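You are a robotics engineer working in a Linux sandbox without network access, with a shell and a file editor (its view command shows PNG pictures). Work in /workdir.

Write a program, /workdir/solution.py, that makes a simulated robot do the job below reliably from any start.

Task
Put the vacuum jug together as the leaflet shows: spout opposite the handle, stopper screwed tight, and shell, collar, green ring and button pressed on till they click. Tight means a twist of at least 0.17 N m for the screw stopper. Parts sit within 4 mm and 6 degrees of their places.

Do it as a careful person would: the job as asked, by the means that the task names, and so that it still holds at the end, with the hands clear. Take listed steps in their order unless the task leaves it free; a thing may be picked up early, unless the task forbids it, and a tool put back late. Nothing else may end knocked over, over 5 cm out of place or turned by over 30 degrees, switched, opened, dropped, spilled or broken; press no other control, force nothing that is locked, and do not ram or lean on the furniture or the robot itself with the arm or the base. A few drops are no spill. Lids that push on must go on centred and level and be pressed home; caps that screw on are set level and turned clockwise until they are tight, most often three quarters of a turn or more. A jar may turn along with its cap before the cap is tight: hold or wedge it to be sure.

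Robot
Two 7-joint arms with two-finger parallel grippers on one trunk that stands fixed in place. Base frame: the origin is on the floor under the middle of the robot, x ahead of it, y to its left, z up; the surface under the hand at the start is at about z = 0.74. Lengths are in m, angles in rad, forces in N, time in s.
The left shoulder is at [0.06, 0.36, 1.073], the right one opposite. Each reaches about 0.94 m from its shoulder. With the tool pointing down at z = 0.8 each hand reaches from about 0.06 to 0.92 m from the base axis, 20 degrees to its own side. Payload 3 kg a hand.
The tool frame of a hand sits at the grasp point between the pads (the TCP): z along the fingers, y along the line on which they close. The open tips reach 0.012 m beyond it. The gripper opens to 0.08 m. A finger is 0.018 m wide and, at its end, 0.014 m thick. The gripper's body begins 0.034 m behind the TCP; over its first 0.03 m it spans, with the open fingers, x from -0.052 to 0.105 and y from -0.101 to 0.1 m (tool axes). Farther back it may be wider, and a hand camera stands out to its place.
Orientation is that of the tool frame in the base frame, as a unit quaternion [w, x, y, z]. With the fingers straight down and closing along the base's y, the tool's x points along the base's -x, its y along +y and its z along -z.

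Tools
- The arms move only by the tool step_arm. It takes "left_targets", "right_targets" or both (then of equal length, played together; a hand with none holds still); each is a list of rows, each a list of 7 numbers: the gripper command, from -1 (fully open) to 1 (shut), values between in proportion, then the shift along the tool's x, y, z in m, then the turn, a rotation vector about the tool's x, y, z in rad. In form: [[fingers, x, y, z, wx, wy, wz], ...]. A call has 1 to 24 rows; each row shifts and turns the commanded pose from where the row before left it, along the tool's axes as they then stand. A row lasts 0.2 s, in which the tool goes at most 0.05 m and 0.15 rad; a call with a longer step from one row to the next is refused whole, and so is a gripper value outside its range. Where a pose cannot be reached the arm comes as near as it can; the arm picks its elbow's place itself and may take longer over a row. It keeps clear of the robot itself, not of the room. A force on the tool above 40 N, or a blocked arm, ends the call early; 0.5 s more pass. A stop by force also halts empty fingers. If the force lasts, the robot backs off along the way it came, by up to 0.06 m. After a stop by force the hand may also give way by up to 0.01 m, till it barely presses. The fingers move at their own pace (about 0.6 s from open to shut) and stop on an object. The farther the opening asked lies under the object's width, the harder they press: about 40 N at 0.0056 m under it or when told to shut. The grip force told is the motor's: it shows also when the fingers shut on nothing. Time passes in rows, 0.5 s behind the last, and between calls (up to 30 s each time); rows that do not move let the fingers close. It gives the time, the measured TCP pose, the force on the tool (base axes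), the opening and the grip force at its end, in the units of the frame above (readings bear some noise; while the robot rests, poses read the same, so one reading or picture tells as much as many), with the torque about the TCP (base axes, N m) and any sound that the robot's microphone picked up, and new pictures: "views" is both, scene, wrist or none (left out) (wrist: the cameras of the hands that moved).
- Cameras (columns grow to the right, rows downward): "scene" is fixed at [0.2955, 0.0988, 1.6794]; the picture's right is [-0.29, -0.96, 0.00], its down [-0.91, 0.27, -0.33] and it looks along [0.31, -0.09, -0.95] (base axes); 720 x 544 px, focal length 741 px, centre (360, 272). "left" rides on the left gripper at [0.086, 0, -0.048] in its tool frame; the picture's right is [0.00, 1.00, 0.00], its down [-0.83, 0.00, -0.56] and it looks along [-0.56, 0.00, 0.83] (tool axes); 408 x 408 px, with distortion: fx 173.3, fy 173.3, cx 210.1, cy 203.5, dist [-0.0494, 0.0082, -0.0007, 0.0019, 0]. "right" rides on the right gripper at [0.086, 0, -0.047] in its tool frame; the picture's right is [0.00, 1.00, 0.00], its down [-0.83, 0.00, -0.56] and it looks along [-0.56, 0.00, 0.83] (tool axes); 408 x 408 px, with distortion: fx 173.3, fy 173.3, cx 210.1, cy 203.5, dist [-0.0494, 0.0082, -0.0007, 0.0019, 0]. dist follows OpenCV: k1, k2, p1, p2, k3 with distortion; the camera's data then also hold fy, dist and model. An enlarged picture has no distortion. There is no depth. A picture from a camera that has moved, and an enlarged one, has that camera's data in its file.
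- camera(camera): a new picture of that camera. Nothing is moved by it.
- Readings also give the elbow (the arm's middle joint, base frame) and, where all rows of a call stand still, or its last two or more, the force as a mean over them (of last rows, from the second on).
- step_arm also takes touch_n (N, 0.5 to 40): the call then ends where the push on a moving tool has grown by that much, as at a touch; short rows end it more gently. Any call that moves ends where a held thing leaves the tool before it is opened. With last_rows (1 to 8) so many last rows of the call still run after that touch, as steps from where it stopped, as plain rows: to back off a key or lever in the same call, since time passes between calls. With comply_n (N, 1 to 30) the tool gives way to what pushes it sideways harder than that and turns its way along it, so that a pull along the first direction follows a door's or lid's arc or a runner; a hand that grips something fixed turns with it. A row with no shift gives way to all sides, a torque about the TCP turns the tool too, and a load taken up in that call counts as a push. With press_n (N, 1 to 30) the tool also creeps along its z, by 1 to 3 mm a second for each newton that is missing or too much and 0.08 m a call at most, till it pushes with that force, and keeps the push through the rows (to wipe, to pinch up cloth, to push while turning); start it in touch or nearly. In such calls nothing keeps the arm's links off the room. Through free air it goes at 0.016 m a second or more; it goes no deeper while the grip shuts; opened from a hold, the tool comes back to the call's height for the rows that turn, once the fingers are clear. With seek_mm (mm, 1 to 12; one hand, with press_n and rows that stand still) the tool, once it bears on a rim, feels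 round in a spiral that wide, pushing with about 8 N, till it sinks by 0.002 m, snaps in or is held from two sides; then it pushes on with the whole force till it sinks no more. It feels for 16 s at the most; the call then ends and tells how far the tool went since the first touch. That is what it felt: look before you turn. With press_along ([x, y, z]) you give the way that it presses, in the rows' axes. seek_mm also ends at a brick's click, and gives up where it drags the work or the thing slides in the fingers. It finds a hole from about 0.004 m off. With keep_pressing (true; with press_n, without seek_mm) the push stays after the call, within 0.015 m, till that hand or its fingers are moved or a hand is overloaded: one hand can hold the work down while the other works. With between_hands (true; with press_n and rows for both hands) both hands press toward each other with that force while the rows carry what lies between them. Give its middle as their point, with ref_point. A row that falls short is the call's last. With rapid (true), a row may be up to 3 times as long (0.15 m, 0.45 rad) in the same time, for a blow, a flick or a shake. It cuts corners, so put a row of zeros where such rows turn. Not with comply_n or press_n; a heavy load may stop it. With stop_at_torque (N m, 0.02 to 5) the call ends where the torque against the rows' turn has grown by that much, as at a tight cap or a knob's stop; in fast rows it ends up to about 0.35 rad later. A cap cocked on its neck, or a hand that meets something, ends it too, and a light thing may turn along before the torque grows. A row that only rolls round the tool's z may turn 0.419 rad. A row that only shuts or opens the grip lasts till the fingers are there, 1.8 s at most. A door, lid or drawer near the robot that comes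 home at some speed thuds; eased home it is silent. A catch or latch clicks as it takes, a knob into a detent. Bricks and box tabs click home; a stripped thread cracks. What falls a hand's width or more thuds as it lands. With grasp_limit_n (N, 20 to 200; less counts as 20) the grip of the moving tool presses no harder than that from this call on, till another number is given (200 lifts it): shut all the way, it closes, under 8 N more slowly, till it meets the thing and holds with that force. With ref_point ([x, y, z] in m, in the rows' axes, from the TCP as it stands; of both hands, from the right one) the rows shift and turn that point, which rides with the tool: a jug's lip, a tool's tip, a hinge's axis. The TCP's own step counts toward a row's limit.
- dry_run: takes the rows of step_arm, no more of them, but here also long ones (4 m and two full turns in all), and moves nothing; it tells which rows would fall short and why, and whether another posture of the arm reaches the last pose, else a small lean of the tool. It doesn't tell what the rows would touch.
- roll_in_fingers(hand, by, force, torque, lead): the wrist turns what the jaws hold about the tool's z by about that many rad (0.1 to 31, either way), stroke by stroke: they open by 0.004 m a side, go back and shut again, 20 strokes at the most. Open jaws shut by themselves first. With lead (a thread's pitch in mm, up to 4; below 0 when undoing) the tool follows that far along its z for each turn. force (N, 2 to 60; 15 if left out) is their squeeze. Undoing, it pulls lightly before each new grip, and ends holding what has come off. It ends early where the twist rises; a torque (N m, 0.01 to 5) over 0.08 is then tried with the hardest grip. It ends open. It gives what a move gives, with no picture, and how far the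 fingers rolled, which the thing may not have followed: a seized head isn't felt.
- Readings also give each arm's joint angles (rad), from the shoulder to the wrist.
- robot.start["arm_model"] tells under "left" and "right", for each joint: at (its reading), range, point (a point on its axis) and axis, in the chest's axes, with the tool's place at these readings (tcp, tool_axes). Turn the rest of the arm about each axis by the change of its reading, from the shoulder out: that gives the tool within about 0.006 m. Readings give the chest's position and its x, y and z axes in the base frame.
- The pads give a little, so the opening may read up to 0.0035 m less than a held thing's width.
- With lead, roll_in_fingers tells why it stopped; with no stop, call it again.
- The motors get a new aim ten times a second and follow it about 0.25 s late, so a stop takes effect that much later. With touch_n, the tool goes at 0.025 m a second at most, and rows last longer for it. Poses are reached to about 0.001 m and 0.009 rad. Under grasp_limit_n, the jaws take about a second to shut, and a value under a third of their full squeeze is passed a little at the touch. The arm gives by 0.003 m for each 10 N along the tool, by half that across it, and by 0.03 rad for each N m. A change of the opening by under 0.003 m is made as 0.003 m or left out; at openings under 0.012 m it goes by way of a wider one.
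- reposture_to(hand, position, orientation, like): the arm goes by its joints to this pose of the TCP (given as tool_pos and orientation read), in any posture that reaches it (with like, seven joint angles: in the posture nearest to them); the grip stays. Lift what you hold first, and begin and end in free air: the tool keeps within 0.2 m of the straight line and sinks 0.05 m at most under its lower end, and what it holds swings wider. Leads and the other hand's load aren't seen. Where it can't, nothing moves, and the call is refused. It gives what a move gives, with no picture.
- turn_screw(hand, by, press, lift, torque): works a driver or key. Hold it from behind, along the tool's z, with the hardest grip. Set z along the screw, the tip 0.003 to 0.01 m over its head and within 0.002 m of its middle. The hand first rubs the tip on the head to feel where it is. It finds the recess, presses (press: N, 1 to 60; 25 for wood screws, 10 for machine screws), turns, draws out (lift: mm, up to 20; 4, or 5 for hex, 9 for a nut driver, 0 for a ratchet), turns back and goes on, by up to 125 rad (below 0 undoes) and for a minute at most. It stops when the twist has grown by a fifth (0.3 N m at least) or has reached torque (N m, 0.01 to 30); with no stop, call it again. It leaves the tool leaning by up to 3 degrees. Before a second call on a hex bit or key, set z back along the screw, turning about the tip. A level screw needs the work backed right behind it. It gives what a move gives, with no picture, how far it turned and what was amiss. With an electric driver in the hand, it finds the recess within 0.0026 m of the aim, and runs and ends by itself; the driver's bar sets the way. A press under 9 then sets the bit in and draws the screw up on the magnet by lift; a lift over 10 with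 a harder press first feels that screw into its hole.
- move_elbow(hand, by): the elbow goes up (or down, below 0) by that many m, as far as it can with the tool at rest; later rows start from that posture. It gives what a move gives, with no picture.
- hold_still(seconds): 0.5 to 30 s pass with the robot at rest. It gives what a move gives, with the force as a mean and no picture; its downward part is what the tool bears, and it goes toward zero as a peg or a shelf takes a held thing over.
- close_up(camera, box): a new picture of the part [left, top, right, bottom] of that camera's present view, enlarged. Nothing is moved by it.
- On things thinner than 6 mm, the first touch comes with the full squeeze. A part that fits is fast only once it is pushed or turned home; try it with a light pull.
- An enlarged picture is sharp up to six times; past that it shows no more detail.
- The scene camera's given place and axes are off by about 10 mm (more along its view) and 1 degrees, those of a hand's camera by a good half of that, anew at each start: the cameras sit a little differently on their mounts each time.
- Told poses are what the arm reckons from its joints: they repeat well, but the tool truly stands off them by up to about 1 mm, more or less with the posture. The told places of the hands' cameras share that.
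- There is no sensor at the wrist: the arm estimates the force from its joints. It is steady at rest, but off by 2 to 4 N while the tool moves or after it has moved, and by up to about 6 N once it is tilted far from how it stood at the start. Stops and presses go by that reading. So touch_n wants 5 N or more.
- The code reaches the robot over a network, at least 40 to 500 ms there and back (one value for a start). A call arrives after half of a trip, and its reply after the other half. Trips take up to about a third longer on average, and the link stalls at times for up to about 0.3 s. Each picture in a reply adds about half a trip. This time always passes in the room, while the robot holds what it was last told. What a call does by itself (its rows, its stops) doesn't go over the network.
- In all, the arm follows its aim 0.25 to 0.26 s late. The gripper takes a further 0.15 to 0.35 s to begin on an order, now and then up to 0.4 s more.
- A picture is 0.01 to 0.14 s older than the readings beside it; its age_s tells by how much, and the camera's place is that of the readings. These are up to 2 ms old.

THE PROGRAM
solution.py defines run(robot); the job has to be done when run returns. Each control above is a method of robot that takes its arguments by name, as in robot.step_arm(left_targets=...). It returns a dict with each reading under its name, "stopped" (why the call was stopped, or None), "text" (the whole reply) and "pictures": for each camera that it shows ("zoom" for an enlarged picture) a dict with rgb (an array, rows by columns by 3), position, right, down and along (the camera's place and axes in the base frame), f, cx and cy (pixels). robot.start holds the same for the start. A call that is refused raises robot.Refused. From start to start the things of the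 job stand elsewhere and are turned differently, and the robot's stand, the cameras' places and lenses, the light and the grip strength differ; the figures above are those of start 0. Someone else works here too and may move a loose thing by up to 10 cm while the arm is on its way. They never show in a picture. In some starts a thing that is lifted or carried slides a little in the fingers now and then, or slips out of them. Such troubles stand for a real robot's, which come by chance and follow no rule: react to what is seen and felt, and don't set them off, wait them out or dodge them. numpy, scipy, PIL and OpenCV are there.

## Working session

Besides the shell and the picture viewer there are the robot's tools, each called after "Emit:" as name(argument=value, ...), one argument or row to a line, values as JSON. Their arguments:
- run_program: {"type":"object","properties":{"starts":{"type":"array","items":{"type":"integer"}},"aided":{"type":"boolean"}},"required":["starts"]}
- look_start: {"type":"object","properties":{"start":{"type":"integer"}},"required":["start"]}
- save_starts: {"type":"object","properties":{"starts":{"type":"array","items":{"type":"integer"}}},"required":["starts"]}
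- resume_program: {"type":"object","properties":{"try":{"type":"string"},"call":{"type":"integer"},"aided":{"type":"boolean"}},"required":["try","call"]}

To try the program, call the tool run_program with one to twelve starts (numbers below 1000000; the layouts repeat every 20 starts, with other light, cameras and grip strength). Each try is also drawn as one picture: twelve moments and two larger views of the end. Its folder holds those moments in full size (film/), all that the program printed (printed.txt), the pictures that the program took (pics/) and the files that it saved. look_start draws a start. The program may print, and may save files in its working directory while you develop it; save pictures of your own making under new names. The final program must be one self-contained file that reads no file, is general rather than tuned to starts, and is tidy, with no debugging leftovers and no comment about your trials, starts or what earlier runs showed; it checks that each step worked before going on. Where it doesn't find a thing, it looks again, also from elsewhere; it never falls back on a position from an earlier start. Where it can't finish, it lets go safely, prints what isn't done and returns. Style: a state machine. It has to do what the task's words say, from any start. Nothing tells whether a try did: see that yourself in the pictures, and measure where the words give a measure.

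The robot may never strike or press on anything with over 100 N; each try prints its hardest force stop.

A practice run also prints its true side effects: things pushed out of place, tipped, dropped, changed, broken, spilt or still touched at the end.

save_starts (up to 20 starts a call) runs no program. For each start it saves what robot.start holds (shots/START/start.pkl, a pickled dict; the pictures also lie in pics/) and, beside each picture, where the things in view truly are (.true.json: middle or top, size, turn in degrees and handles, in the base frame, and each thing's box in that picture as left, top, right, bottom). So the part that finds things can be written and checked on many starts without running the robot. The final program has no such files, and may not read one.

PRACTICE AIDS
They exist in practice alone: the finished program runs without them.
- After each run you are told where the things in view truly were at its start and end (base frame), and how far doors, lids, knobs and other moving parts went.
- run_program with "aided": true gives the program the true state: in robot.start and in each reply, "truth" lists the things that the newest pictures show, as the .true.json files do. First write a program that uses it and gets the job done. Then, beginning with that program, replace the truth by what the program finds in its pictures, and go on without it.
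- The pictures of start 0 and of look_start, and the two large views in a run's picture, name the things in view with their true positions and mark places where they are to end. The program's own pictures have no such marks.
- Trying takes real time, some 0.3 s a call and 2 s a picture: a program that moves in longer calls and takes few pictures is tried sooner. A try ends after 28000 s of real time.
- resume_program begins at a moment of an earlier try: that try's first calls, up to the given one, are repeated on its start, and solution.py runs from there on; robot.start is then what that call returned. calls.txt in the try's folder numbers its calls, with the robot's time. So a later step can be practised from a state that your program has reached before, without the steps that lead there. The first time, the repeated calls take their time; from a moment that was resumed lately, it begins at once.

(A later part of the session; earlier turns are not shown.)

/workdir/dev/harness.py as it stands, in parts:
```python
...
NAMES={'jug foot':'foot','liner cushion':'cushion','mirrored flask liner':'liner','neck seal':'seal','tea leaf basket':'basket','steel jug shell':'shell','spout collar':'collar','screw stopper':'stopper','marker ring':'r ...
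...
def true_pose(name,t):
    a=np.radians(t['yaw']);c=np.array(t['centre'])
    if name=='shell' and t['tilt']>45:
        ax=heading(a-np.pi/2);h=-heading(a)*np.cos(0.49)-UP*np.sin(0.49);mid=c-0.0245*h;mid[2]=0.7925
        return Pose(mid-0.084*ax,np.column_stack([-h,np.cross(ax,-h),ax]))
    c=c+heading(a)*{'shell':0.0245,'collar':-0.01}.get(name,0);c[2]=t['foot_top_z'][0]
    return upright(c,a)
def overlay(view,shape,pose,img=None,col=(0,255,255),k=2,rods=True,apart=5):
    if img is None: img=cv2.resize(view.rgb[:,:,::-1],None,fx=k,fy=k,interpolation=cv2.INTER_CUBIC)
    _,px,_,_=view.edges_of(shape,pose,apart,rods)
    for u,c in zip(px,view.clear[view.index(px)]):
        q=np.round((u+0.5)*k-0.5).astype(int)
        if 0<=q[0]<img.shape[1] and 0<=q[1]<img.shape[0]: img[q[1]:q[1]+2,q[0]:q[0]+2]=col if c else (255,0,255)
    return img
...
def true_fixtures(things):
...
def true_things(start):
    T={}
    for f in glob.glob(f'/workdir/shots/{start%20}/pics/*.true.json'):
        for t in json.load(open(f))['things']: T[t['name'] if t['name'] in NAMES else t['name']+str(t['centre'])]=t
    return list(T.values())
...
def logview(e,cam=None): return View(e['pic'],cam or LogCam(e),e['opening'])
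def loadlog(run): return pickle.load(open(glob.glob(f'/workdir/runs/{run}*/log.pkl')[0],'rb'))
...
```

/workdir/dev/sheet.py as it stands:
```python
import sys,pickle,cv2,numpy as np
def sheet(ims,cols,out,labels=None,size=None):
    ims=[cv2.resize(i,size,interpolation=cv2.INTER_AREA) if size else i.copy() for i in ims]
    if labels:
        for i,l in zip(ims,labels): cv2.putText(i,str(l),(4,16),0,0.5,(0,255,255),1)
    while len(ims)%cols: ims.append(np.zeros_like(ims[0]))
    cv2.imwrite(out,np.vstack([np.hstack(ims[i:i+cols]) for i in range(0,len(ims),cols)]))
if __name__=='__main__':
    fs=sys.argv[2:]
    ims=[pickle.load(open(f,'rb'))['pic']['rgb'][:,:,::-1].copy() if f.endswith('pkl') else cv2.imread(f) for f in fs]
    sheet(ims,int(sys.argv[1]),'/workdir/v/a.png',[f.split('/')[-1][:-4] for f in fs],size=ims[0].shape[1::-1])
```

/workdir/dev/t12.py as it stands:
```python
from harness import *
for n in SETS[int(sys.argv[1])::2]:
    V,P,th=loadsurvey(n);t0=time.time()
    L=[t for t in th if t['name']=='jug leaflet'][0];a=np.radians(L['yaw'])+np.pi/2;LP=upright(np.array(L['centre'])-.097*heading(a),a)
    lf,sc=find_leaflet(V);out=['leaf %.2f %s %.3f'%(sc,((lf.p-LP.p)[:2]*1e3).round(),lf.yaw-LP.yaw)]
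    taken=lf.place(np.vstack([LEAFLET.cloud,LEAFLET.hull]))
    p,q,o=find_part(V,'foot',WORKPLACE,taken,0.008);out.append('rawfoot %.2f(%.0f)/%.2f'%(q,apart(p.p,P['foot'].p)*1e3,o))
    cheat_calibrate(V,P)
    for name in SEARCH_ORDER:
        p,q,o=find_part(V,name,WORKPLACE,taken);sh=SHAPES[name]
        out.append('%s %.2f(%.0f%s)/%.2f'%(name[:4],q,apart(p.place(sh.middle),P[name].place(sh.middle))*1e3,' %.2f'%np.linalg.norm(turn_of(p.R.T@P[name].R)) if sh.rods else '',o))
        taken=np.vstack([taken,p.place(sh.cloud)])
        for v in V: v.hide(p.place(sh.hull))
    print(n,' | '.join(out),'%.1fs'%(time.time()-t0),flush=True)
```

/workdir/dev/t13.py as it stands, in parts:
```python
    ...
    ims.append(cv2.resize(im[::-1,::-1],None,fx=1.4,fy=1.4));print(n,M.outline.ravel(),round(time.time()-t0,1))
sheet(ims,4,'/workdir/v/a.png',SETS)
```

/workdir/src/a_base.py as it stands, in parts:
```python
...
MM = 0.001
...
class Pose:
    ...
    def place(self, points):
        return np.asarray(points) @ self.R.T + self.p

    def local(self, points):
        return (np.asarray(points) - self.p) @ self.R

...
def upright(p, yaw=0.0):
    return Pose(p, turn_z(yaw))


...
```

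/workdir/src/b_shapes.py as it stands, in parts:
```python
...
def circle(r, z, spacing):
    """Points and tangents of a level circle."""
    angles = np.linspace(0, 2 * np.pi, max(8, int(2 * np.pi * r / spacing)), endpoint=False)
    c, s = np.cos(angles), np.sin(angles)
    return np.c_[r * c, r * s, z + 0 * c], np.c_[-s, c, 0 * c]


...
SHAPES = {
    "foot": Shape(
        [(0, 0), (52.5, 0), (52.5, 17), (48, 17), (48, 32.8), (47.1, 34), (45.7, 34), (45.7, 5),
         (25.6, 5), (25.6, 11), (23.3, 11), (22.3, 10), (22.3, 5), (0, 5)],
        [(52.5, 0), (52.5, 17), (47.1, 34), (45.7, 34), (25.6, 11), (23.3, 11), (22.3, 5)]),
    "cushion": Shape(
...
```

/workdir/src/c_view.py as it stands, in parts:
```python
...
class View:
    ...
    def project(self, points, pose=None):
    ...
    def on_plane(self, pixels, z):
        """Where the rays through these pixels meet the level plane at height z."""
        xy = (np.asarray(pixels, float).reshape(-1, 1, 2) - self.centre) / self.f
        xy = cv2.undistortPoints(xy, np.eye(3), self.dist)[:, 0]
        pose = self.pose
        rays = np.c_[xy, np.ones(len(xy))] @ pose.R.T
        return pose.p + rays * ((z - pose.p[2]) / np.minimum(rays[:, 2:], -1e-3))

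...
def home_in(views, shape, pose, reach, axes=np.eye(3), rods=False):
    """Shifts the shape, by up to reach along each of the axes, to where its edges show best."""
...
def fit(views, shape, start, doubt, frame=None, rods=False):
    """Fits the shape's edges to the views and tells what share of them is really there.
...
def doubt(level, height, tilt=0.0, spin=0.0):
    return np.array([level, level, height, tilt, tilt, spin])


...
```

View /workdir/start0/pics/000_scene.png

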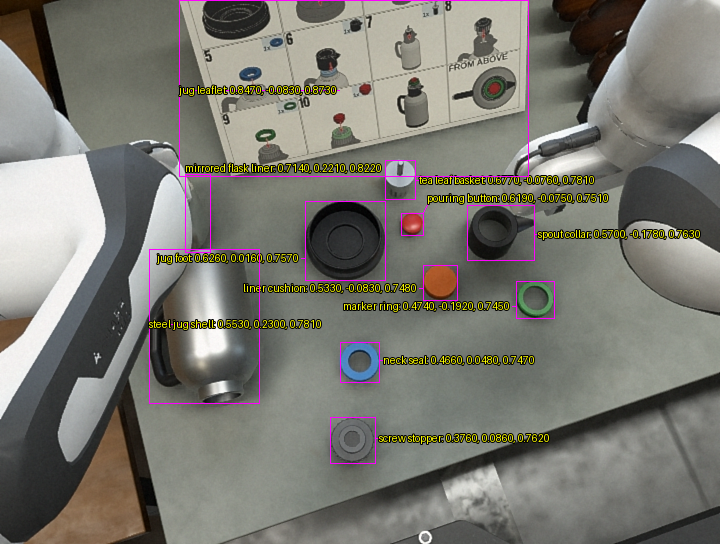

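```bash
cd /workdir; cut -c1-230 runs/018_start5/printed.txt | head -150; ls runs/018_start5
```

```text
cal right [ 4.59 -1.67  2.01] [0.18 0.21 0.18 0.1  0.13 0.14 0.12] [0.86 0.73 0.86 0.9  0.83 0.82 0.95]
   foot vs truth [0.76 0.17 0.  ] mount [ 85.61  -0.05 -46.11] [ 84.8   0.2 -46.2]
cal left [-0.52 -2.92 17.29] [0.1  0.16 0.06 0.09 0.11 0.19 0.12] [0.87 0.72 0.86 0.87 0.89 0.83 0.95]
   foot vs truth [-1.42 -0.57  0.  ] mount [ 85.73  -0.07 -48.34] [ 86.6  -0.4 -48. ]
pick cushion left yaw 0.35 gap 0.016 call 34
   top cushion [-0.55 -0.3  -0.36] q 0.98 h 0.143
   both [ 0.09 -0.24 -0.07] z -0.07 q 0.57
   inhand [-0.02  0.36  0.45] tilt [ 16.07 -11.69   0.  ] q 0.57 w 0.0411 F [-0.6 -3.3  1.8]
   held [ 0.45  0.61 19.15]
   inhand [-0.   -1.2  -0.21] tilt [-0.53  0.38 -0.  ] q 0.44 w 0.0411 F [-0.5 -2.1  0.7]
   top foot [-0.05 -0.18 -0.43] q 0.91 h 0.085
   hover foot [ 0.04 -0.03 -0.23] z -0.23 q 0.79 yaw 5.24
   inhand [ 0.01  0.02 -0.03] tilt [ 1.68 -3.93 -0.  ] q 0.57 w 0.0411 F [-0.3 -0.9  1.5]
   creep 6.3:-0.5 4.9:-0.2 3.3:0.8 1.7:0.5 0.4:0.9 -0.1:3.3 xy [0.33 0.07] F [-1.4  0.9  3.3] w 0.0411
pick liner left yaw 5.76 gap 0.030 call 62
   top liner [-0.34 -0.16 -0.39] q 0.90 h 0.084
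   both [-0.09 -0.11 -0.2 ] z -0.2 q 0.76
   inhand [ 0.   -0.41 -0.05] tilt [-3.54 -1.12  0.  ] q 0.95 w 0.0428 F [ 2.1 -1.7  1. ]
   held [ -0.4    0.16 157.68]
   inhand [ 0.01 -0.   -0.  ] tilt [-3.7  -0.37 -0.  ] q 0.97 w 0.0428 F [ 0.2 -2.2 -2.5]
   top foot [ 0.25  0.16 -0.81] q 0.76 h 0.223
   hover foot [-0.05 -0.02 -1.14] z -1.14 q 0.79 yaw 5.50
   inhand [ 0.02 -0.01  0.13] tilt [0.42 1.27 0.  ] q 0.96 w 0.0425 F [ 0.2 -2.7 -3.2]
   creep 2.8:0.0 1.8:0.5 -0.2:-0.3 -0.6:3.6 xy [-0.44 -0.16] F [-0.3  1.1  3.6] w 0.0425
erect 0.8 1 0.0 [0.03 0.03 1.24] call 91
   lying [ 0.01 -1.6  -0.43] [ 0.    0.   -5.78] q 0.60
   lying2 [-0.41 -0.05  0.47] [-0.    0.   -1.49] q 0.59
   at [0.19 0.13 0.07] [ 0.  -2.6  3.2]
   w 0.0513 [-0.2 -2.2  3.8]
   pivot [ 1.68  0.02 -0.07] [  -9.42 -514.96   -9.55] q 0.71 w 0.0507 [ 0.8 -1.3  0.3]
   T shell [-203.2   113.59   52.5 ] yaw 126.0 tilt 60 [0.777, 1.011]
   pivot [-0.28 -0.15  0.29] [-1.05 -0.05 -4.89] q 0.66 w 0.0507 [-0.3 -2.2 -2.7]
   T shell [-106.58  171.89   35.  ] yaw 141.0 tilt 0 [0.775, 0.944]
     # 104 step_arm ["stopped in row 1 (left hand): the force on the tool changed by as much as was asked; the commanded pose now lies on the row's line, as far along as the tool got"] ["left joints allow a turn about the tool's z
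   down [-0.08 -0.04 -0.28] [-0.1 -2.5  0.1]
   T shell [-107.58  171.89    0.  ] yaw 141.0 tilt 0 [0.74, 0.908]
pick shell left yaw 0.81 gap 0.027 call 108
   top shell [-0.84 -0.71 -0.24] q 0.95 h 0.084
   both [-0.02 -0.02 -0.41] z -0.41 q 0.92
   inhand [ 0.01 -0.18 -0.15] tilt [-1.36  0.71  0.  ] q 0.97 w 0.0513 F [ 0.4 -1.9  1.3]
   held [  0.89  -0.   168.37]
   inhand [ 0.01 -0.01 -0.  ] tilt [-1.4  0.9  0. ] q 0.96 w 0.0513 F [ 0.9 -2.1 -1.6]
   skirt [-0.23  0.08  0.  ] q 0.97
   top liner [-0.25  0.04 -0.12] q 0.86 h 0.225
   liner off [ -0.69  -0.11 185.  ]
   inhand [ 0.04 -0.03  0.8 ] tilt [1.66 7.38 0.  ] q 0.96 w 0.0513 F [ 0.4 -0.5 -1.9]
   skirt [-1.04  0.78  0.01] q 0.93
   inhand [ 0.04  0.01 -0.03] tilt [ 0.45  0.22 -0.  ] q 0.96 w 0.0513 F [-0.9 -2.3 -0.1]
   skirt [-0.01  0.02 -0.  ] q 0.79 foot [ 0.11 -0.12 -0.  ] q 0.86
== state hover call 128
   skirt [-0.02  0.01 -0.  ] q 0.90 foot [-0.24 -0.17 -0.  ] q 0.87
   z 0.783 bottom [-0.95 -0.71 42.85] neck [-0.41 -0.13] [ 0.3 -2.9 -0.3]
   skirt [-0.01 -0.   -0.  ] q 0.89 foot [ 0.2   0.05 -0.  ] q 0.88
   z 0.78 bottom [-0.32  0.63 40.01] neck [0.14 0.08] [ 0.6 -3.5 -0.4]
   skirt [0.01 0.01 0.  ] q 0.88 foot [ 0.09 -0.06 -0.  ] q 0.81
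   z 0.778 bottom [ 1.26  0.33 38.33] neck [0.32 0.11] [ 0.3 -3.6 -0.7]
   skirt [ 0.01 -0.    0.  ] q 0.92 foot [-0.04 -0.07 -0.  ] q 0.76
   z 0.777 bottom [ 0.76 -1.03 36.46] neck [ 0.17 -0.19] [ 2.  -4.1  0. ]
     # 153 step_arm ['heard: snap'] ["left joints allow a turn about the tool's z of", 'heard']
   creep 16.5:0.5 15.2:-0.2 13.3:0.2 11.4:0.7 8.4:-0.1 6.7:-0.1 5.2:-0.1 3.2:-0.9 1.3:-0.5 -0.1:1.8 -0.2:6.1 -0.2:9.5 -0.4:14.0 -0.5:18.4 -1.8:19.7 -2.8:21.2 -3.2:21.9 -3.4:3.1 [-4.5  4.1  3.1]
   inhand [ 0.02  0.01 -2.09] tilt [ 0.18  7.34 -0.  ] q 0.77 w 0.0510 F [-2.5  0.   3.1]
   T foot [1.46 0.48 0.  ] yaw 1.0 tilt 0 [0.74, 0.774]
   T liner [ 0.46  0.48 21.  ] yaw 59.0 tilt 0 [0.761, 0.925]
   T shell [ 0.86  0.3  16.  ] yaw 54.0 tilt 0 [0.756, 0.924]
== state shell call 159
pick seal left yaw 5.93 gap 0.012 call 159
   top seal [-0.55 -0.41 -0.45] q 0.97 h 0.244
   both [ 0.02  0.01 -0.23] z -0.23 q 0.90
   inhand [-0.01  0.88  0.09] tilt [-2.3  -2.83  0.  ] q 0.37 w 0.0428 F [-1.   0.2  3.4]
   held [-0.03  1.18 20.12]
   inhand [-0.02  0.99  1.74] tilt [ 1.59 -8.71  0.  ] q 0.29 w 0.0425 F [ 1.1 -0.7  0.7]
   top liner [ 0.87  0.1  -0.46] q 0.91 h 0.085
   hover liner [ 0.01  0.04 -0.62] z 20.38 q 0.80 yaw 5.50
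   inhand [-0.    0.04 -0.02] tilt [-0.24 -2.95  0.  ] q 0.30 w 0.0425 F [-2.7 -1.5  1.5]
   creep 7.3:0.7 5.3:1.3 4.0:1.4 2.7:2.0 0.5:1.2 -0.5:1.7 -1.5:3.5 -2.7:4.3 xy [-0.38  0.19] F [-1.4 -1.6  4.3] w 0.0428
   top seal [-0.24 -1.09  0.46] q 0.65 h 0.085
   T seal [ -0.54  -0.52 179.  ] yaw -31.0 tilt 0 [0.919, 0.933]
== state seal call 189
   travel err [ 0.46  1.41 -2.95] None
pick collar right yaw -0.38 gap 0.002 call 190
   top collar [ 0.8   0.37 -0.51] q 0.60 h 0.097
   both [ 0.17  0.13 -0.96] z -0.96 q 0.57
   inhand [-0.04 -0.1   0.01] tilt [1.26 0.28 2.45] q 0.71 w 0.0592 F [1.5 0.8 0.9]
   held [-0.31  0.   37.5 ]
   inhand [-0.   -0.    0.02] tilt [0.12 0.76 4.08] q 0.67 w 0.0592 F [1.3 1.5 0.4]
   top seal [ 0.9   0.63 -0.71] q 0.93 h 0.098
   hover seal [0.28 0.25 0.25] z 179.25 q 0.59 yaw -2.67
   inhand [-0.01 -0.03 -0.05] tilt [-0.32 -1.08 -5.51] q 0.65 w 0.0592 F [1.2 0.6 0.7]
     # 229 step_arm ['heard: snap'] ["right joints allow a turn about the tool's z of", 'heard']
   creep 22.1:0.6 20.4:0.0 17.8:-0.1 15.9:1.7 14.1:2.9 12.1:0.8 10.1:2.0 7.9:2.7 6.1:2.5 3.6:1.9 1.8:0.8 -0.3:0.8 -0.7:3.4 -0.7:7.5 -0.8:10.9 -0.9:15.5 -1.1:18.8 -2.1:22.4 -2.1:26.4 -2.2:30.4 xy [1.   1.53] F [-1.  -3.4 30.4] w 0.
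   inhand [-0.    0.04 -0.13] tilt [-1.94 -5.37  0.08] q 0.64 w 0.0592 F [ 0.4 -2.8 30.2]
   T shell [ 0.86  1.3  16.  ] yaw 54.0 tilt 0 [0.756, 0.924]
   T collar [  1.03   1.82 170.  ] yaw 50.0 tilt 0 [0.91, 0.957]
   top collar [ 0.18  0.16 -0.35] q 0.56 h 0.097
   T shell [ 0.86  1.3  16.  ] yaw 54.0 tilt 0 [0.756, 0.924]
   T collar [  1.03   0.82 170.  ] yaw 50.0 tilt 0 [0.91, 0.957]
== state collar call 237
pick basket right yaw 0.87 gap 0.030 call 237
   top basket [0.32 0.46 0.06] q 0.93 h 0.098
   both [ 0.04 -0.03  0.15] z 0.15 q 0.75
   inhand [ 0.   -0.26 -0.04] tilt [ 4.04 -9.57  0.  ] q 0.85 w 0.0068 F [1.7 1.5 1. ]
   held [-0.32 -0.18 83.06]
   inhand [ 0.01  0.01 -0.08] tilt [ 0.72 -1.91  0.  ] q 0.88 w 0.0068 F [ 0.5 -0.1  0. ]
   top collar [-0.33 -0.03 -0.32] q 0.59 h 0.098
   hover collar [-0.09  0.14 -1.16] z 169.84 q 0.57 yaw 1.05
   inhand [ 0.    0.02 -0.07] tilt [-0.3   1.01 -0.  ] q 0.83 w 0.0068 F [ 1.2 -0.4  2.1]
   creep 75.8:0.5 72.0:1.3 67.9:1.2 64.1:0.2 60.1:1.0 55.6:-0.8 51.6:0.3 47.9:0.2 43.5:0.0 39.6:0.4 35.9:0.6 32.2:-0.6 27.5:-0.4 24.0:0.2 19.8:-0.3 15.4:-0.9 12.1:-0.1 8.2:0.5 3.6:1.1 2.3:6.1 xy [-1.76  0.37] F [-0.1  0.1  6.1] w 
   T basket [ -0.54   1.48 144.  ] yaw -132.0 tilt 1 [0.884, 0.968]
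   top collar [ 0.5   0.08 -0.46] q 0.56 h 0.096
   T basket [ -0.54   1.48 143.  ] yaw -132.0 tilt 0 [0.883, 0.966]
   T collar [  1.03   0.82 170.  ] yaw 50.0 tilt 0 [0.91, 0.957]
== state basket call 279
pick stopper right yaw 6.11 gap 0.028 call 279
   top stopper [ 0.82  0.39 -0.16] q 0.96 h 0.198
   both [0.01 0.03 0.21] z 0.21 q 0.80
   inhand [ 0.02 -0.51  0.04] tilt [ 0.82 -0.88  0.  ] q 0.76 w 0.0507 F [0.9 0.6 0.5]
   held [ 0.72  0.22 33.72]
   inhand [ 0.   -0.02  0.04] tilt [ 0.9   0.55 -0.  ] q 0.79 w 0.0507 F [ 1.   0.  -1.3]
   top collar [-0.15 -0.15 -0.67] q 0.60 h 0.099
   hover collar [-0.02  0.03 -2.05] z 168.95 q 0.65 yaw 4.10
   inhand [ 0.    0.05 -0.03] tilt [-1.43 -0.62  0.  ] q 0.74 w 0.0507 F [-0.6  1.5  1.2]
   creep 23.1:0.1 21.5:1.0 18.5:0.8 17.1:0.1 14.9:1.3 13.4:1.2 10.4:0.8 9.2:1.4 6.7:0.2 5.6:0.1 3.8:2.9 3.8:7.2 xy [ 0.36 -0.23] F [2.6 1.  7.2] w 0.0507
   inhand [-0.   -0.02 -0.  ] tilt [ 0.34 -2.07 -0.  ] q 0.79 w 0.0507 F [2.4 2.  7.4]
   T collar [  1.03   0.82 170.  ] yaw 50.0 tilt 0 [0.91, 0.957]
   T stopper [  1.46   1.48 204.  ] yaw 8.0 tilt 0 [0.944, 0.988]
== state stopper call 315
   T shell [ 0.86  1.3  16.  ] yaw 54.0 tilt 0 [0.756, 0.924]
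   T collar [  0.9    0.93 170.  ] yaw 49.0 tilt 0 [0.91, 0.957]
   T stopper [  1.46   1.48 203.  ] yaw -61.0 tilt 0 [0.943, 0.987]
   T shell [ 0.86  1.3  16.  ] yaw 54.0 tilt 0 [0.756, 0.924]
   T collar [  0.9    0.93 170.  ] yaw 49.0 tilt 0 [0.91, 0.957]
   T stopper [  1.46   0.48 203.  ] yaw -129.0 tilt 0 [0.943, 0.987]
   T shell [ 0.86  0.3  16.  ] yaw 54.0 tilt 0 [0.756, 0.924]
   T collar [  0.9    0.93 170.  ] yaw 49.0 tilt 0 [0.91, 0.957]
   T stopper [  0.46   0.48 202.  ] yaw 162.0 tilt 0 [0.942, 0.986]
   T shell [ 0.86  1.3  16.  ] yaw 54.0 tilt 0 [0.756, 0.924]
   T collar [ -0.1    0.93 170.  ] yaw 49.0 tilt 0 [0.91, 0.957]
   T stopper [  0.46   1.48 202.  ] yaw 93.0 tilt 0 [0.942, 0.986]
0.3:z-0.1 m-0.010 F7.8 | 0.6:z-0.3 m-0.010 F7.6 | 0.9:z-0.4 m0.010 F6.4 | 1.2:z-0.4 m-0.020 F6.7 | 1.5:z-0.5 m-0.040 F7.6 | 1.8:z-0.7 m0.040 F7.4 | 2.1:z-0.7 m0.010 F7.1 | 2.4:z-1.1 m0.020 F7.7 | 2.7:z-1.2 m-0.040 F7.3 | 3.0:z-1.3
== state screwed call 335
   top stopper [-0.15 -0.39  1.12] q 0.87 h 0.097
   T basket [ -0.54   0.48 143.  ] yaw -132.0 tilt 0 [0.883, 0.966]
   T shell [ 0.86  1.3  16.  ] yaw 54.0 tilt 0 [0.756, 0.924]
   T collar [  0.9    0.93 170.  ] yaw 49.0 tilt 0 [0.91, 0.957]
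   T stopper [  0.46   1.48 202.  ] yaw 93.0 tilt 0 [0.942, 0.986]
pick ring right yaw 1.05 gap 0.030 call 339
   top ring [ 0.56 -0.1   0.05] q 0.91 h 0.097
   both [-0.03  0.02  0.04] z 0.04 q 0.84
   inhand [ 0.02  0.45 -0.16] tilt [ 0.67 -0.22 -0.  ] q 0.89 w 0.0459 F [1.4 1.3 0.8]
   held [ 0.03  0.07 14.13]
calls.txt
film
film.png
log.pkl
pics
printed.txt
solution.py
state_basket.pkl
state_collar.pkl
state_hover.pkl
state_ring.pkl
state_screwed.pkl
state_seal.pkl
state_shell.pkl
state_stopper.pkl
```

```bash
cd /workdir/dev; python3 t6.py; cat > t14.py <<'E'
from harness import *
ims=[]
for i in range(20):
    th=true_things(i);P={NAMES[t['name']]:true_pose(NAMES[t['name']],t) for t in th if t['name'] in NAMES};fx=true_fixtures(th)
    im=np.full((300,380,3),255,np.uint8);k=300
    px=lambda p:np.c_[(0.55-p[:,1])*k,(1.1-p[:,0])*k].astype(int)
    for u in px(fx): cv2.circle(im,tuple(u.tolist()),1,(180,180,180),-1)
    for n,p in P.items():
        for u in px(p.place(SHAPES[n].cloud)): cv2.circle(im,tuple(u.tolist()),0,dict(foot=(0,0,0),cushion=(0,140,255),seal=(255,100,0),ring=(0,200,0),button=(0,0,255),liner=(200,200,0),shell=(120,120,120),collar=(120,0,120),stopper=(60,90,120),basket=(255,0,255))[n],-1)
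    for s in (1,-1): cv2.circle(im,tuple(px(np.array([[.15,.36*s]]))[0].tolist()),4,(0,0,0),1)
    cv2.rectangle(im,(0,0),(379,299),(0,0,0));cv2.putText(im,str(i),(4,20),0,.6,(0,0,255),2)
    ims.append(im)
sheet(ims,5,'/workdir/v/a.png')
E
python3 t14.py
```

```text
0 [0.626 0.016] basket [(0, 30), (0, 30)]; button [(-1, 30), (-1, 30)] 1.1
1 [ 0.324 -0.055]  1.4
2 [0.514 0.07 ] cushion [(8, 28), (8, 28)]; seal [(-1, 30), (7, 30)] 1.4
3 [0.455 0.156] shell [(-1, 30), (-1, 30)] 1.6
4 [ 0.581 -0.014] seal [(1, 30), (1, 30)] 1.6
5 [0.491 0.087]  1.6
6 [0.61 0.05]  1.4
7 [ 0.544 -0.08 ]  1.1
8 [0.579 0.049] seal [(9, 30), (9, 30)] 1.6
9 [0.518 0.146] cushion [(30, 10), (30, 10)]; basket [(3, 30), (8, 30)] 1.6
10 [ 0.549 -0.088] cushion [(5, 30), (5, 30)]; shell [(8, 30), (8, 30)] 1.4
11 [0.463 0.011] cushion [(6, 30), (4, 30)] 1.4
12 [0.445 0.048] cushion [(-1, 20), (0, 20)]; collar [(9, 30), (9, 30)] 1.4
13 [ 0.541 -0.097] ring [(-1, 30), (-1, 30)] 1.4
14 [0.47 0.01] shell [(0, 30), (0, 30)]; button [(-1, 30), (-1, 30)] 1.6
15 [0.609 0.134] cushion [(6, 11), (6, 11)]; shell [(0, 30), (0, 30)] 1.4
16 [0.557 0.07 ] collar [(-1, 30), (4, 30)] 1.5
17 [0.667 0.153] ring [(-1, 30), (12, -1)] 1.3
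18 [ 0.46  -0.024] cushion [(1, 30), (1, 30)]; shell [(-1, 30), (-1, 30)] 1.5
19 [0.325 0.011] cushion [(3, 15), (7, 15)] 1.5
```

View /workdir/v/a.png

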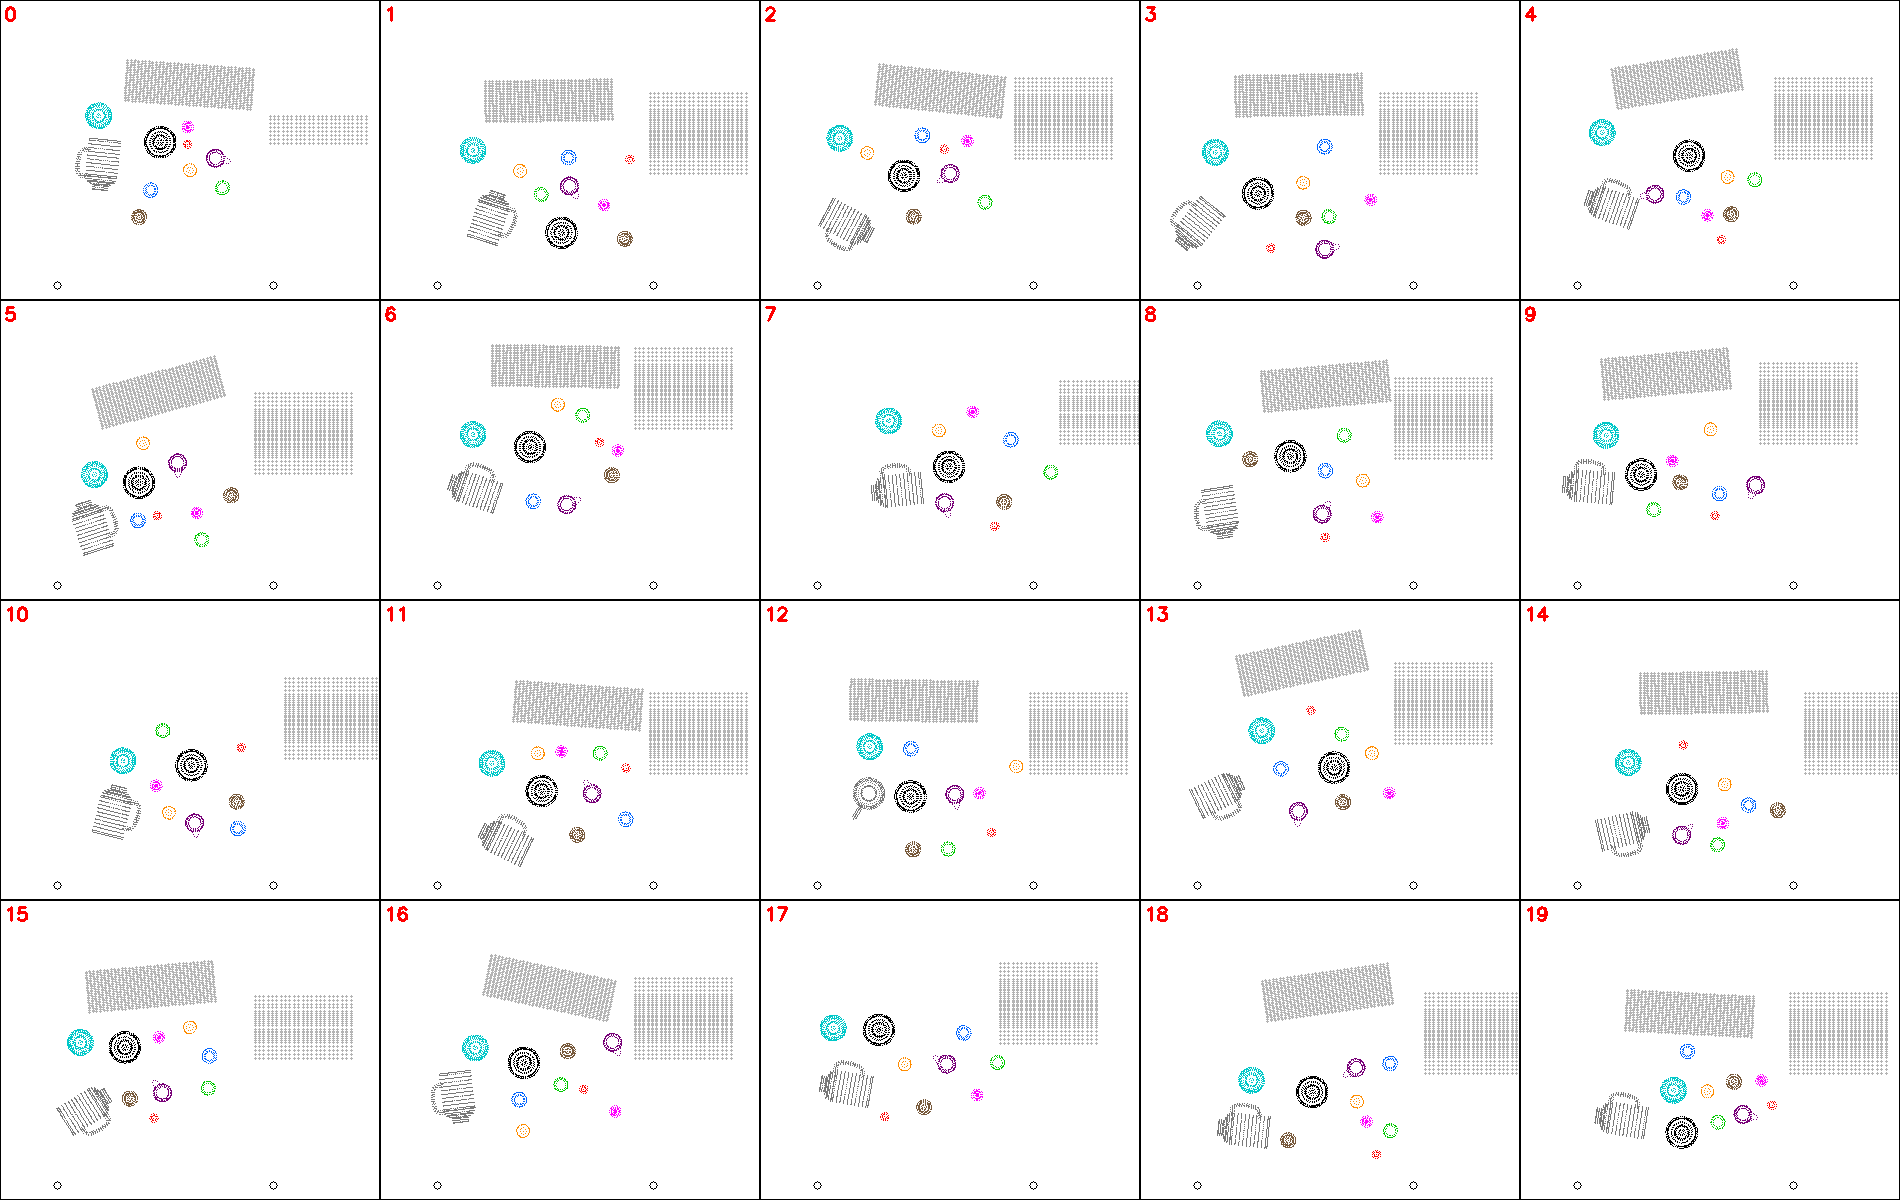

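```bash
cd /workdir; grep -h "pivot" runs/*/printed.txt | cut -c1-110 | sort -u | head -20; echo; tail -22 runs/024_start5/printed.txt | cut -c1-200; echo; grep -h "#" runs/*/printed.txt | sed 's/^ *# [0-9]* //' | cut -c1-330 | sort | uniq -c | sort -rn | head -14; cd dev; python3 t12.py 0 | cut -c1-330
```

```text
    t=upright(spot+.02*UP,y)@s.held[1].inverse();s.travel(arm,t);pivot('upright');print('   joints',s.r.hold_s
   pivot [ 0.09 -0.3   0.27] [ -11.24 -449.35  -17.37] q 0.50 w 0.0507 [-0.3 -1.5 -1. ]
   pivot [ 1.19  0.87 -0.74] [  -1.09 -453.03    4.48] q 0.66 w 0.0507 [ 0.8 -2.6 -4.1]
   pivot [ 1.68  0.02 -0.07] [  -9.42 -514.96   -9.55] q 0.71 w 0.0507 [ 0.8 -1.3  0.3]
   pivot [ 2.31 -3.12 -3.45] [   0.44 1479.36   -1.46] q 0.36 w 0.0507 [ 1.1  0.5 -4.3]
   pivot [-0.24  1.1   1.39] [  -9.57 -255.81    6.86] q 0.59 w 0.051 [-2.5 -2.2  1.1]
   pivot [-0.28 -0.15  0.29] [-1.05 -0.05 -4.89] q 0.66 w 0.0507 [-0.3 -2.2 -2.7]
   pivot [-0.73 -0.25  0.46] [-1.84 -5.75 -4.13] q 0.69 w 0.0507 [-0.4 -0.7 -1.5]
   pivot [-4.96 -0.58  1.08] [   1.3  -613.21    5.11] q 0.39 w 0.0507 [-2.7 -2.4 -1.8]
   pivot [0.68 0.2  0.42] [ -30.92 -259.91  -11.95] q 0.72 w 0.0511 [ 0.3 -0.7 -1.9]
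   pivot [1.03 0.34 0.54] [ -46.95 -259.16  -33.78] q 0.71 w 0.0511 [ 0.3 -1.1 -1.3]
   pivot [1.32 0.98 0.51] [  4.56 386.89  -3.96] q 0.22 w 0.0507 [-1.7 -0.8 -1.2]

10.65 y-129 z971.2 m0.14 F13.5 col 49 sto 118 z0.939
10.80 y-138 z970.9 m0.11 F13.9 col 49 sto 110 z0.939
10.95 y-146 z970.8 m0.09 F11.8 col 49 sto 101 z0.939
11.10 y-155 z970.7 m0.07 F13.0 col 49 sto 92 z0.938
11.25 y-164 z970.6 m0.07 F12.6 col 49 sto 84 z0.939
11.40 y-172 z970.6 m0.03 F15.5 col 49 sto 75 z0.938
11.55 y179 z970.4 m0.05 F14.0 col 49 sto 67 z0.938
11.70 y171 z970.3 m0.03 F12.9 col 49 sto 58 z0.938
11.85 y162 z970.3 m0.04 F14.6 col 49 sto 49 z0.938
12.00 y154 z970.2 m-0.04 F13.0 col 49 sto 41 z0.938
12.15 y145 z970.1 m0.09 F16.6 col 49 sto 32 z0.938
12.30 y137 z970.2 m0.28 F13.0 col 49 sto 24 z0.938
12.45 y128 z970.2 m0.30 F12.6 col 49 sto 16 z0.938
12.60 y119 z970.1 m0.37 F13.7 col 48 sto 7 z0.938
12.75 y111 z970.1 m0.63 F13.2 col 40 sto -1 z0.938
12.90 y103 z969.9 m0.65 F14.0 col 32 sto -9 z0.938
13.05 y94 z970.0 m0.48 F12.3 col 24 sto -18 z0.938
13.20 y86 z969.9 m0.43 F12.1 col 16 sto -26 z0.938
13.35 y77 z968.8 m0.54 F18.3 col 11 sto -30 z0.938
13.50 y69 z968.3 m0.84 F21.3 col 4 sto -37 z0.938
13.65 y60 z968.3 m0.84 F25.0 col -4 sto -46 z0.938
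13.80 y52 z968.3 m0.76 F21.7 col -13 sto -55 z0.938

     61 step_arm None ['stops so far: 2, the hardest at 40 N']
     39 step_arm None ['stops so far: 1, the hardest at 40 N']
     13 step_arm ["left joints allow a turn about the tool's z of: [4.712, -2.618]"] ["left joints allow a turn about the tool's z of"]
     13 step_arm ["left joints allow a turn about the tool's z of: [3.316, -2.269]"] ["left joints allow a turn about the tool's z of"]
      5 step_arm ["left joints allow a turn about the tool's z of: [4.538, -2.618]"] ["left joints allow a turn about the tool's z of"]
      5 step_arm ["left joints allow a turn about the tool's z of: [1.396, -5.76]"] ["left joints allow a turn about the tool's z of"]
      4 step_arm ["left joints allow a turn about the tool's z of: [3.491, -2.967]"] ["left joints allow a turn about the tool's z of"]
      2 step_arm ['heard: snap'] ["right joints allow a turn about the tool's z of", 'heard']
      2 step_arm ["stopped in row 1 (left hand): the force on the tool changed by as much as was asked; the commanded pose now lies on the row's line, as far along as the tool got"] ["left joints allow a turn about the tool's z of", 'stopped in row 1 (left hand)']
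      2 step_arm ["left joints allow a turn about the tool's z of: [3.316, -2.443]"] ["left joints allow a turn about the tool's z of"]
      2 step_arm ["left joints allow a turn about the tool's z of: [1.396, -5.061]"] ["left joints allow a turn about the tool's z of"]
      2 step_arm None ['heard: snap']
      1 step_arm stopped in row 2 (left hand): the force on the tool passed its limit at 40 N (the readings are from after the stop); the commanded pose is now the measured one ['stops so far: 2, the hardest at 40 N', 'stopped in row 2 (left hand): the force on the tool passed its limit at 40 N (the readings are from after the stop); th
      1 step_arm stopped in row 2 (left hand): the force on the tool passed its limit at 40 N (the readings are from after the stop); the commanded pose is now the measured one ['stops so far: 1, the hardest at 40 N', 'stopped in row 2 (left hand): the force on the tool passed its limit at 40 N (the readings are from after the stop); th
20 leaf 0.68 [-0.  1.] -0.020 | rawfoot 0.60(5)/0.38 | foot 0.60(1)/0.33 | seal 0.77(1)/0.00 | ring 0.64(2)/0.00 | butt 0.76(1)/0.00 | cush 0.82(1)/0.38 | shel 0.62(1 0.00)/0.38 | line 0.44(3)/0.32 | coll 0.67(1 0.02)/0.35 | stop 0.58(0)/0.35 | bask 0.54(2)/0.39 31.2s
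23 leaf 0.69 [-1.  1.] 0.013 | rawfoot 0.57(5)/0.36 | foot 0.65(0)/0.34 | seal 0.78(1)/0.00 | ring 0.69(1)/0.00 | butt 0.80(1)/0.00 | cush 0.83(0)/0.41 | shel 0.66(1 0.00)/0.40 | line 0.49(1)/0.34 | coll 0.73(0 0.00)/0.40 | stop 0.63(0)/0.36 | bask 0.66(1)/0.40 33.2s
27 leaf 0.67 [6. 6.] -0.010 | rawfoot 0.59(6)/0.39 | foot 0.61(1)/0.31 | seal 0.74(1)/0.00 | ring 0.64(1)/0.00 | butt 0.75(0)/0.00 | cush 0.81(1)/0.30 | shel 0.62(1 0.01)/0.36 | line 0.44(2)/0.31 | coll 0.68(0 0.03)/0.36 | stop 0.61(0)/0.35 | bask 0.64(1)/0.37 31.3s
32 leaf 0.57 [ 3. -4.] 0.017 | rawfoot 0.58(7)/0.37 | foot 0.60(1)/0.32 | seal 0.72(1)/0.00 | ring 0.70(1)/0.00 | butt 0.67(1)/0.00 | cush 0.79(1)/0.40 | shel 0.60(1 0.02)/0.36 | line 0.46(1)/0.31 | coll 0.64(0 0.05)/0.40 | stop 0.63(0)/0.34 | bask 0.66(0)/0.38 30.2s
34 leaf 0.67 [ 6. -6.] 0.013 | rawfoot 0.57(6)/0.38 | foot 0.59(0)/0.32 | seal 0.74(0)/0.24 | ring 0.67(0)/0.00 | butt 0.74(0)/0.00 | cush 0.78(0)/0.38 | shel 0.59(0 0.00)/0.37 | line 0.43(1)/0.30 | coll 0.63(0 0.03)/0.36 | stop 0.60(1)/0.33 | bask 0.58(1)/0.35 31.1s
```

```bash
cd /workdir/dev; python3 - <<'E'
from harness import *
L=loadlog('018_start5')
print([(i,e['tag']) for i,e in enumerate(L) if e['name']=='collar'])
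ims=[]
for i,e in enumerate(L):
    if e['name']=='collar' and len(ims)<6:
        v=logview(e);sh=SHAPES['collar'];p=Pose(*e['pose'])
        p,q=fit([v],sh,home_in([v],sh,p,[.002,.002,0]),doubt(.001,.0005,0,.05),rods=True);print(i,q,v.rgb.shape)
        v.rgb=np.clip((v.rgb/255.)**0.5*300,0,255).astype(np.uint8)
        ims.append(overlay(v,sh,p,k=1.5,apart=12))
sheet(ims,3,'/workdir/v/a.png')
E
```

```text
[(55, 'top'), (56, 'top2'), (57, 'hand'), (58, 'hand'), (61, 'hand'), (62, 'hand'), (63, 'top'), (68, 'top'), (69, 'hover'), (71, 'top'), (76, 'top'), (77, 'hover')]
55 0.5941566120458638 (408, 408, 3)
56 0.6952341047454828 (408, 408, 3)
57 0.6978148279508453 (408, 408, 3)
58 0.6180224011908712 (408, 408, 3)
61 0.6578761543069841 (408, 408, 3)
62 0.5242070980883125 (408, 408, 3)
```

View /workdir/v/a.png

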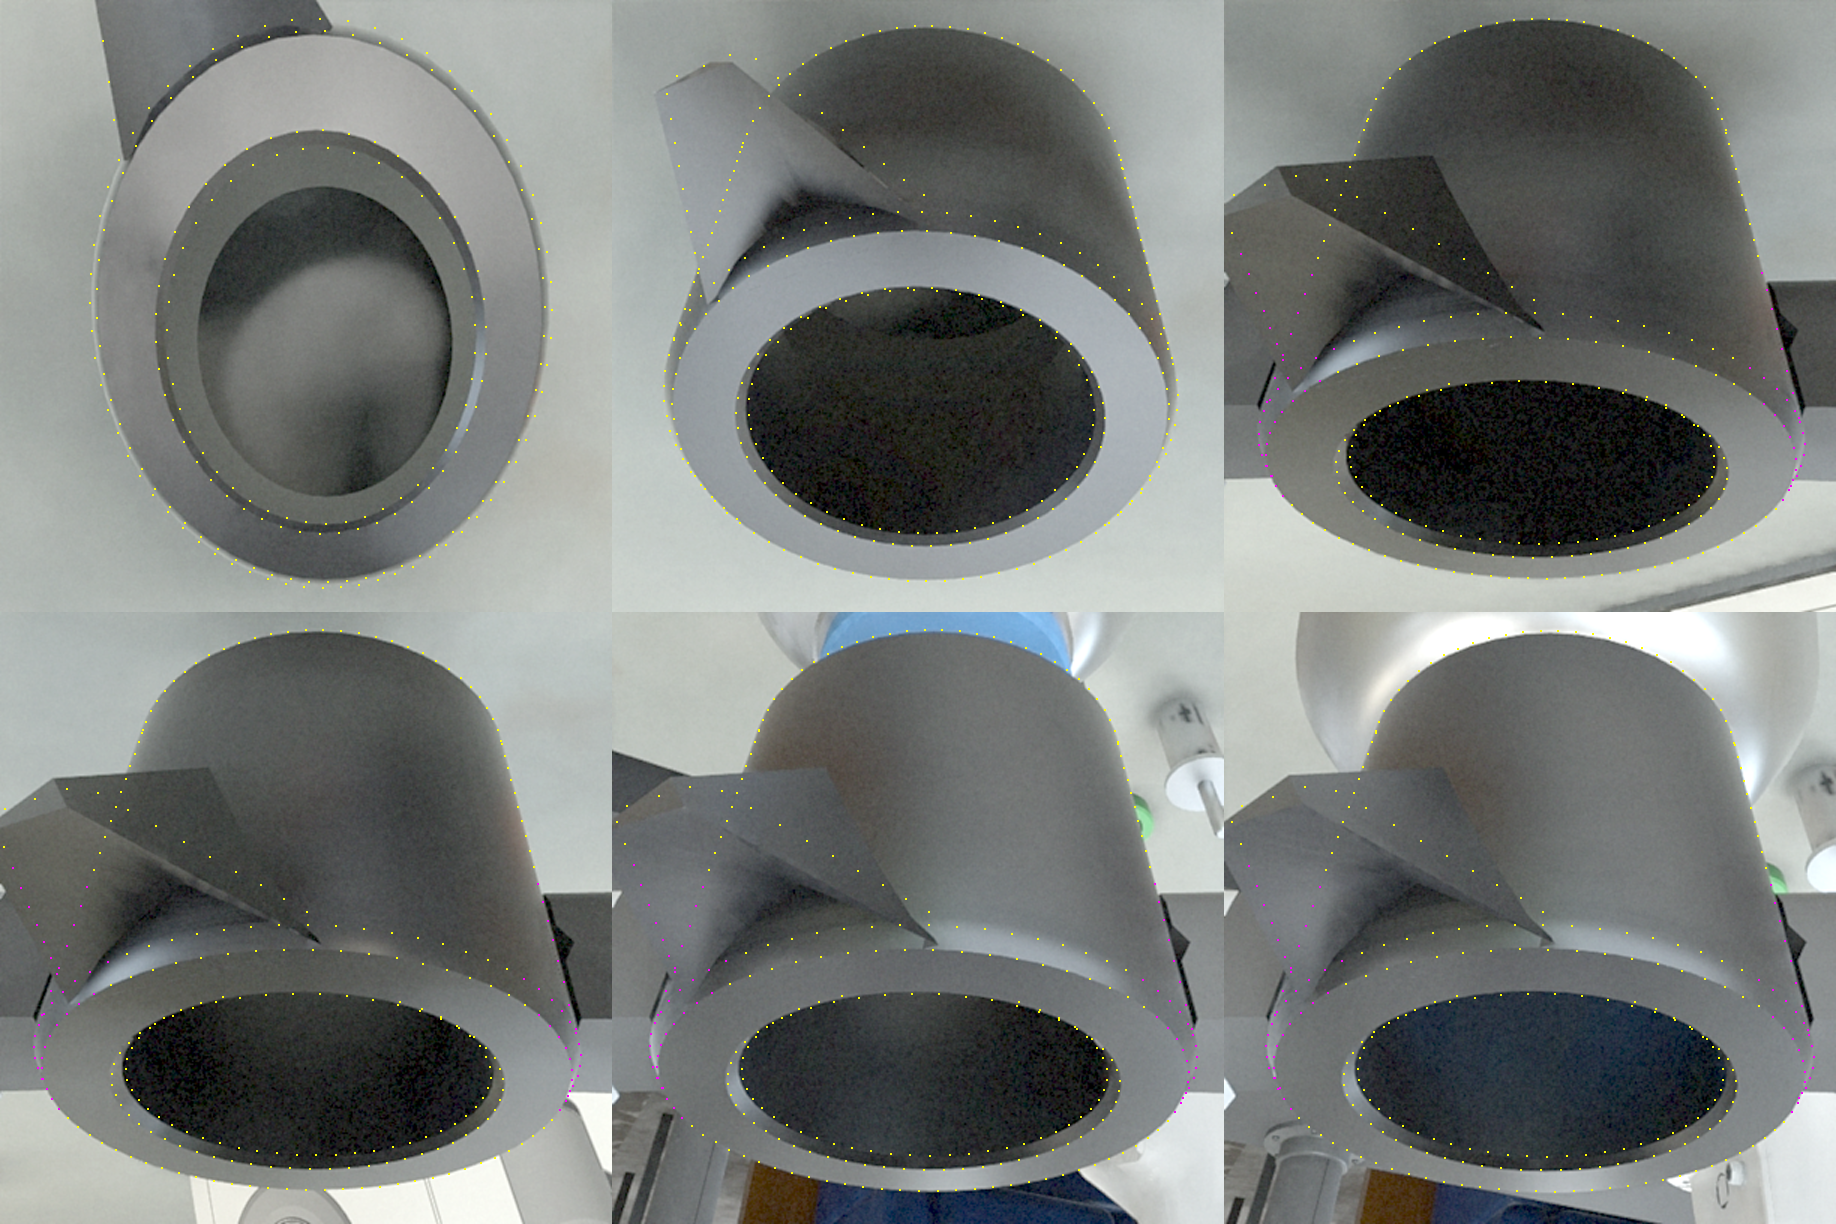

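```bash
cd /workdir/dev; python3 - <<'E'
from harness import *
L=loadlog('018_start5');sh=SHAPES['collar']
V={i:logview(L[i]) for i in (55,56,57,58)}
P0=Pose(*L[56]['pose'])
P,q=fit([V[55],V[56]],sh,P0,doubt(.001,.001));print(q,P.p,P.yaw)
P57,q=fit([V[57]],sh,P,doubt(.001,.0002));print(q,P57.p)
PP={55:P,56:P,57:P57}
obs=[(56,'tip',-1,45,93),(56,'tip',1,118,63),(56,'root',-1,100,303),(56,'root',1,308,225),(57,'tip',1,56,167),(57,'root',1,319,330),(57,'root',-1,69,388),(55,'root',-1,122,160),(55,'root',1,332,28)]
def res(x,sg):
    out=[]
    for i,k,s,u,v in obs:
        X=(x[1:4] if k=='tip' else x[4:7])*[1,s*sg,1]*MM
        out+=list(V[i].project((PP[i]@upright([0,0,0],x[0])).place(X))-(np.array([u,v])+.5)/1.5+.5)
    return out
for sg in (1,-1):
    r=least_squares(res,[0,50,4,45,28,13,44],args=(sg,));print(sg,r.x,np.round(r.fun,1))
# ledge
v=V[55]
for z in (20,22,25,28,30):
    pts=v.on_plane((np.array([[198,335],[452,345],[325,187],[328,496]])+.5)/1.5-.5,P.p[2]+z*MM);print(z,(P.local(pts)[:,:2]*1e3).round(1).tolist())
E
```

```text
0.5967027365601423 [ 0.558 -0.041  0.739] 3.137682142922596
0.7401127868087762 [ 0.558 -0.042  0.739]
1 [  0.039  49.771  -3.603  45.398  26.127 -12.853  46.562] [ 0.4 -5.3 -3.8 -4.4 -3.8  0.4  3.6 -0.9  6.1  6.6 -4.7 -0.6  0.7  1.1  1.4  3.3 -3.  -0.5]
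-1 [ 0.039 49.771  3.603 45.398 26.127 12.853 46.562] [ 0.4 -5.3 -3.8 -4.4 -3.8  0.4  3.6 -0.9  6.1  6.6 -4.7 -0.6  0.7  1.1  1.4  3.3 -3.  -0.5]
20 [[10.8, 18.4], [-5.9, -19.9], [19.5, -7.8], [-19.6, 7.9]]
22 [[10.6, 18.0], [-5.8, -19.6], [19.2, -7.7], [-19.3, 7.7]]
25 [[10.4, 17.5], [-5.6, -19.2], [18.7, -7.6], [-18.8, 7.5]]
28 [[10.1, 17.0], [-5.5, -18.8], [18.3, -7.5], [-18.3, 7.2]]
30 [[9.9, 16.7], [-5.4, -18.6], [18.0, -7.4], [-18.0, 7.0]]
```

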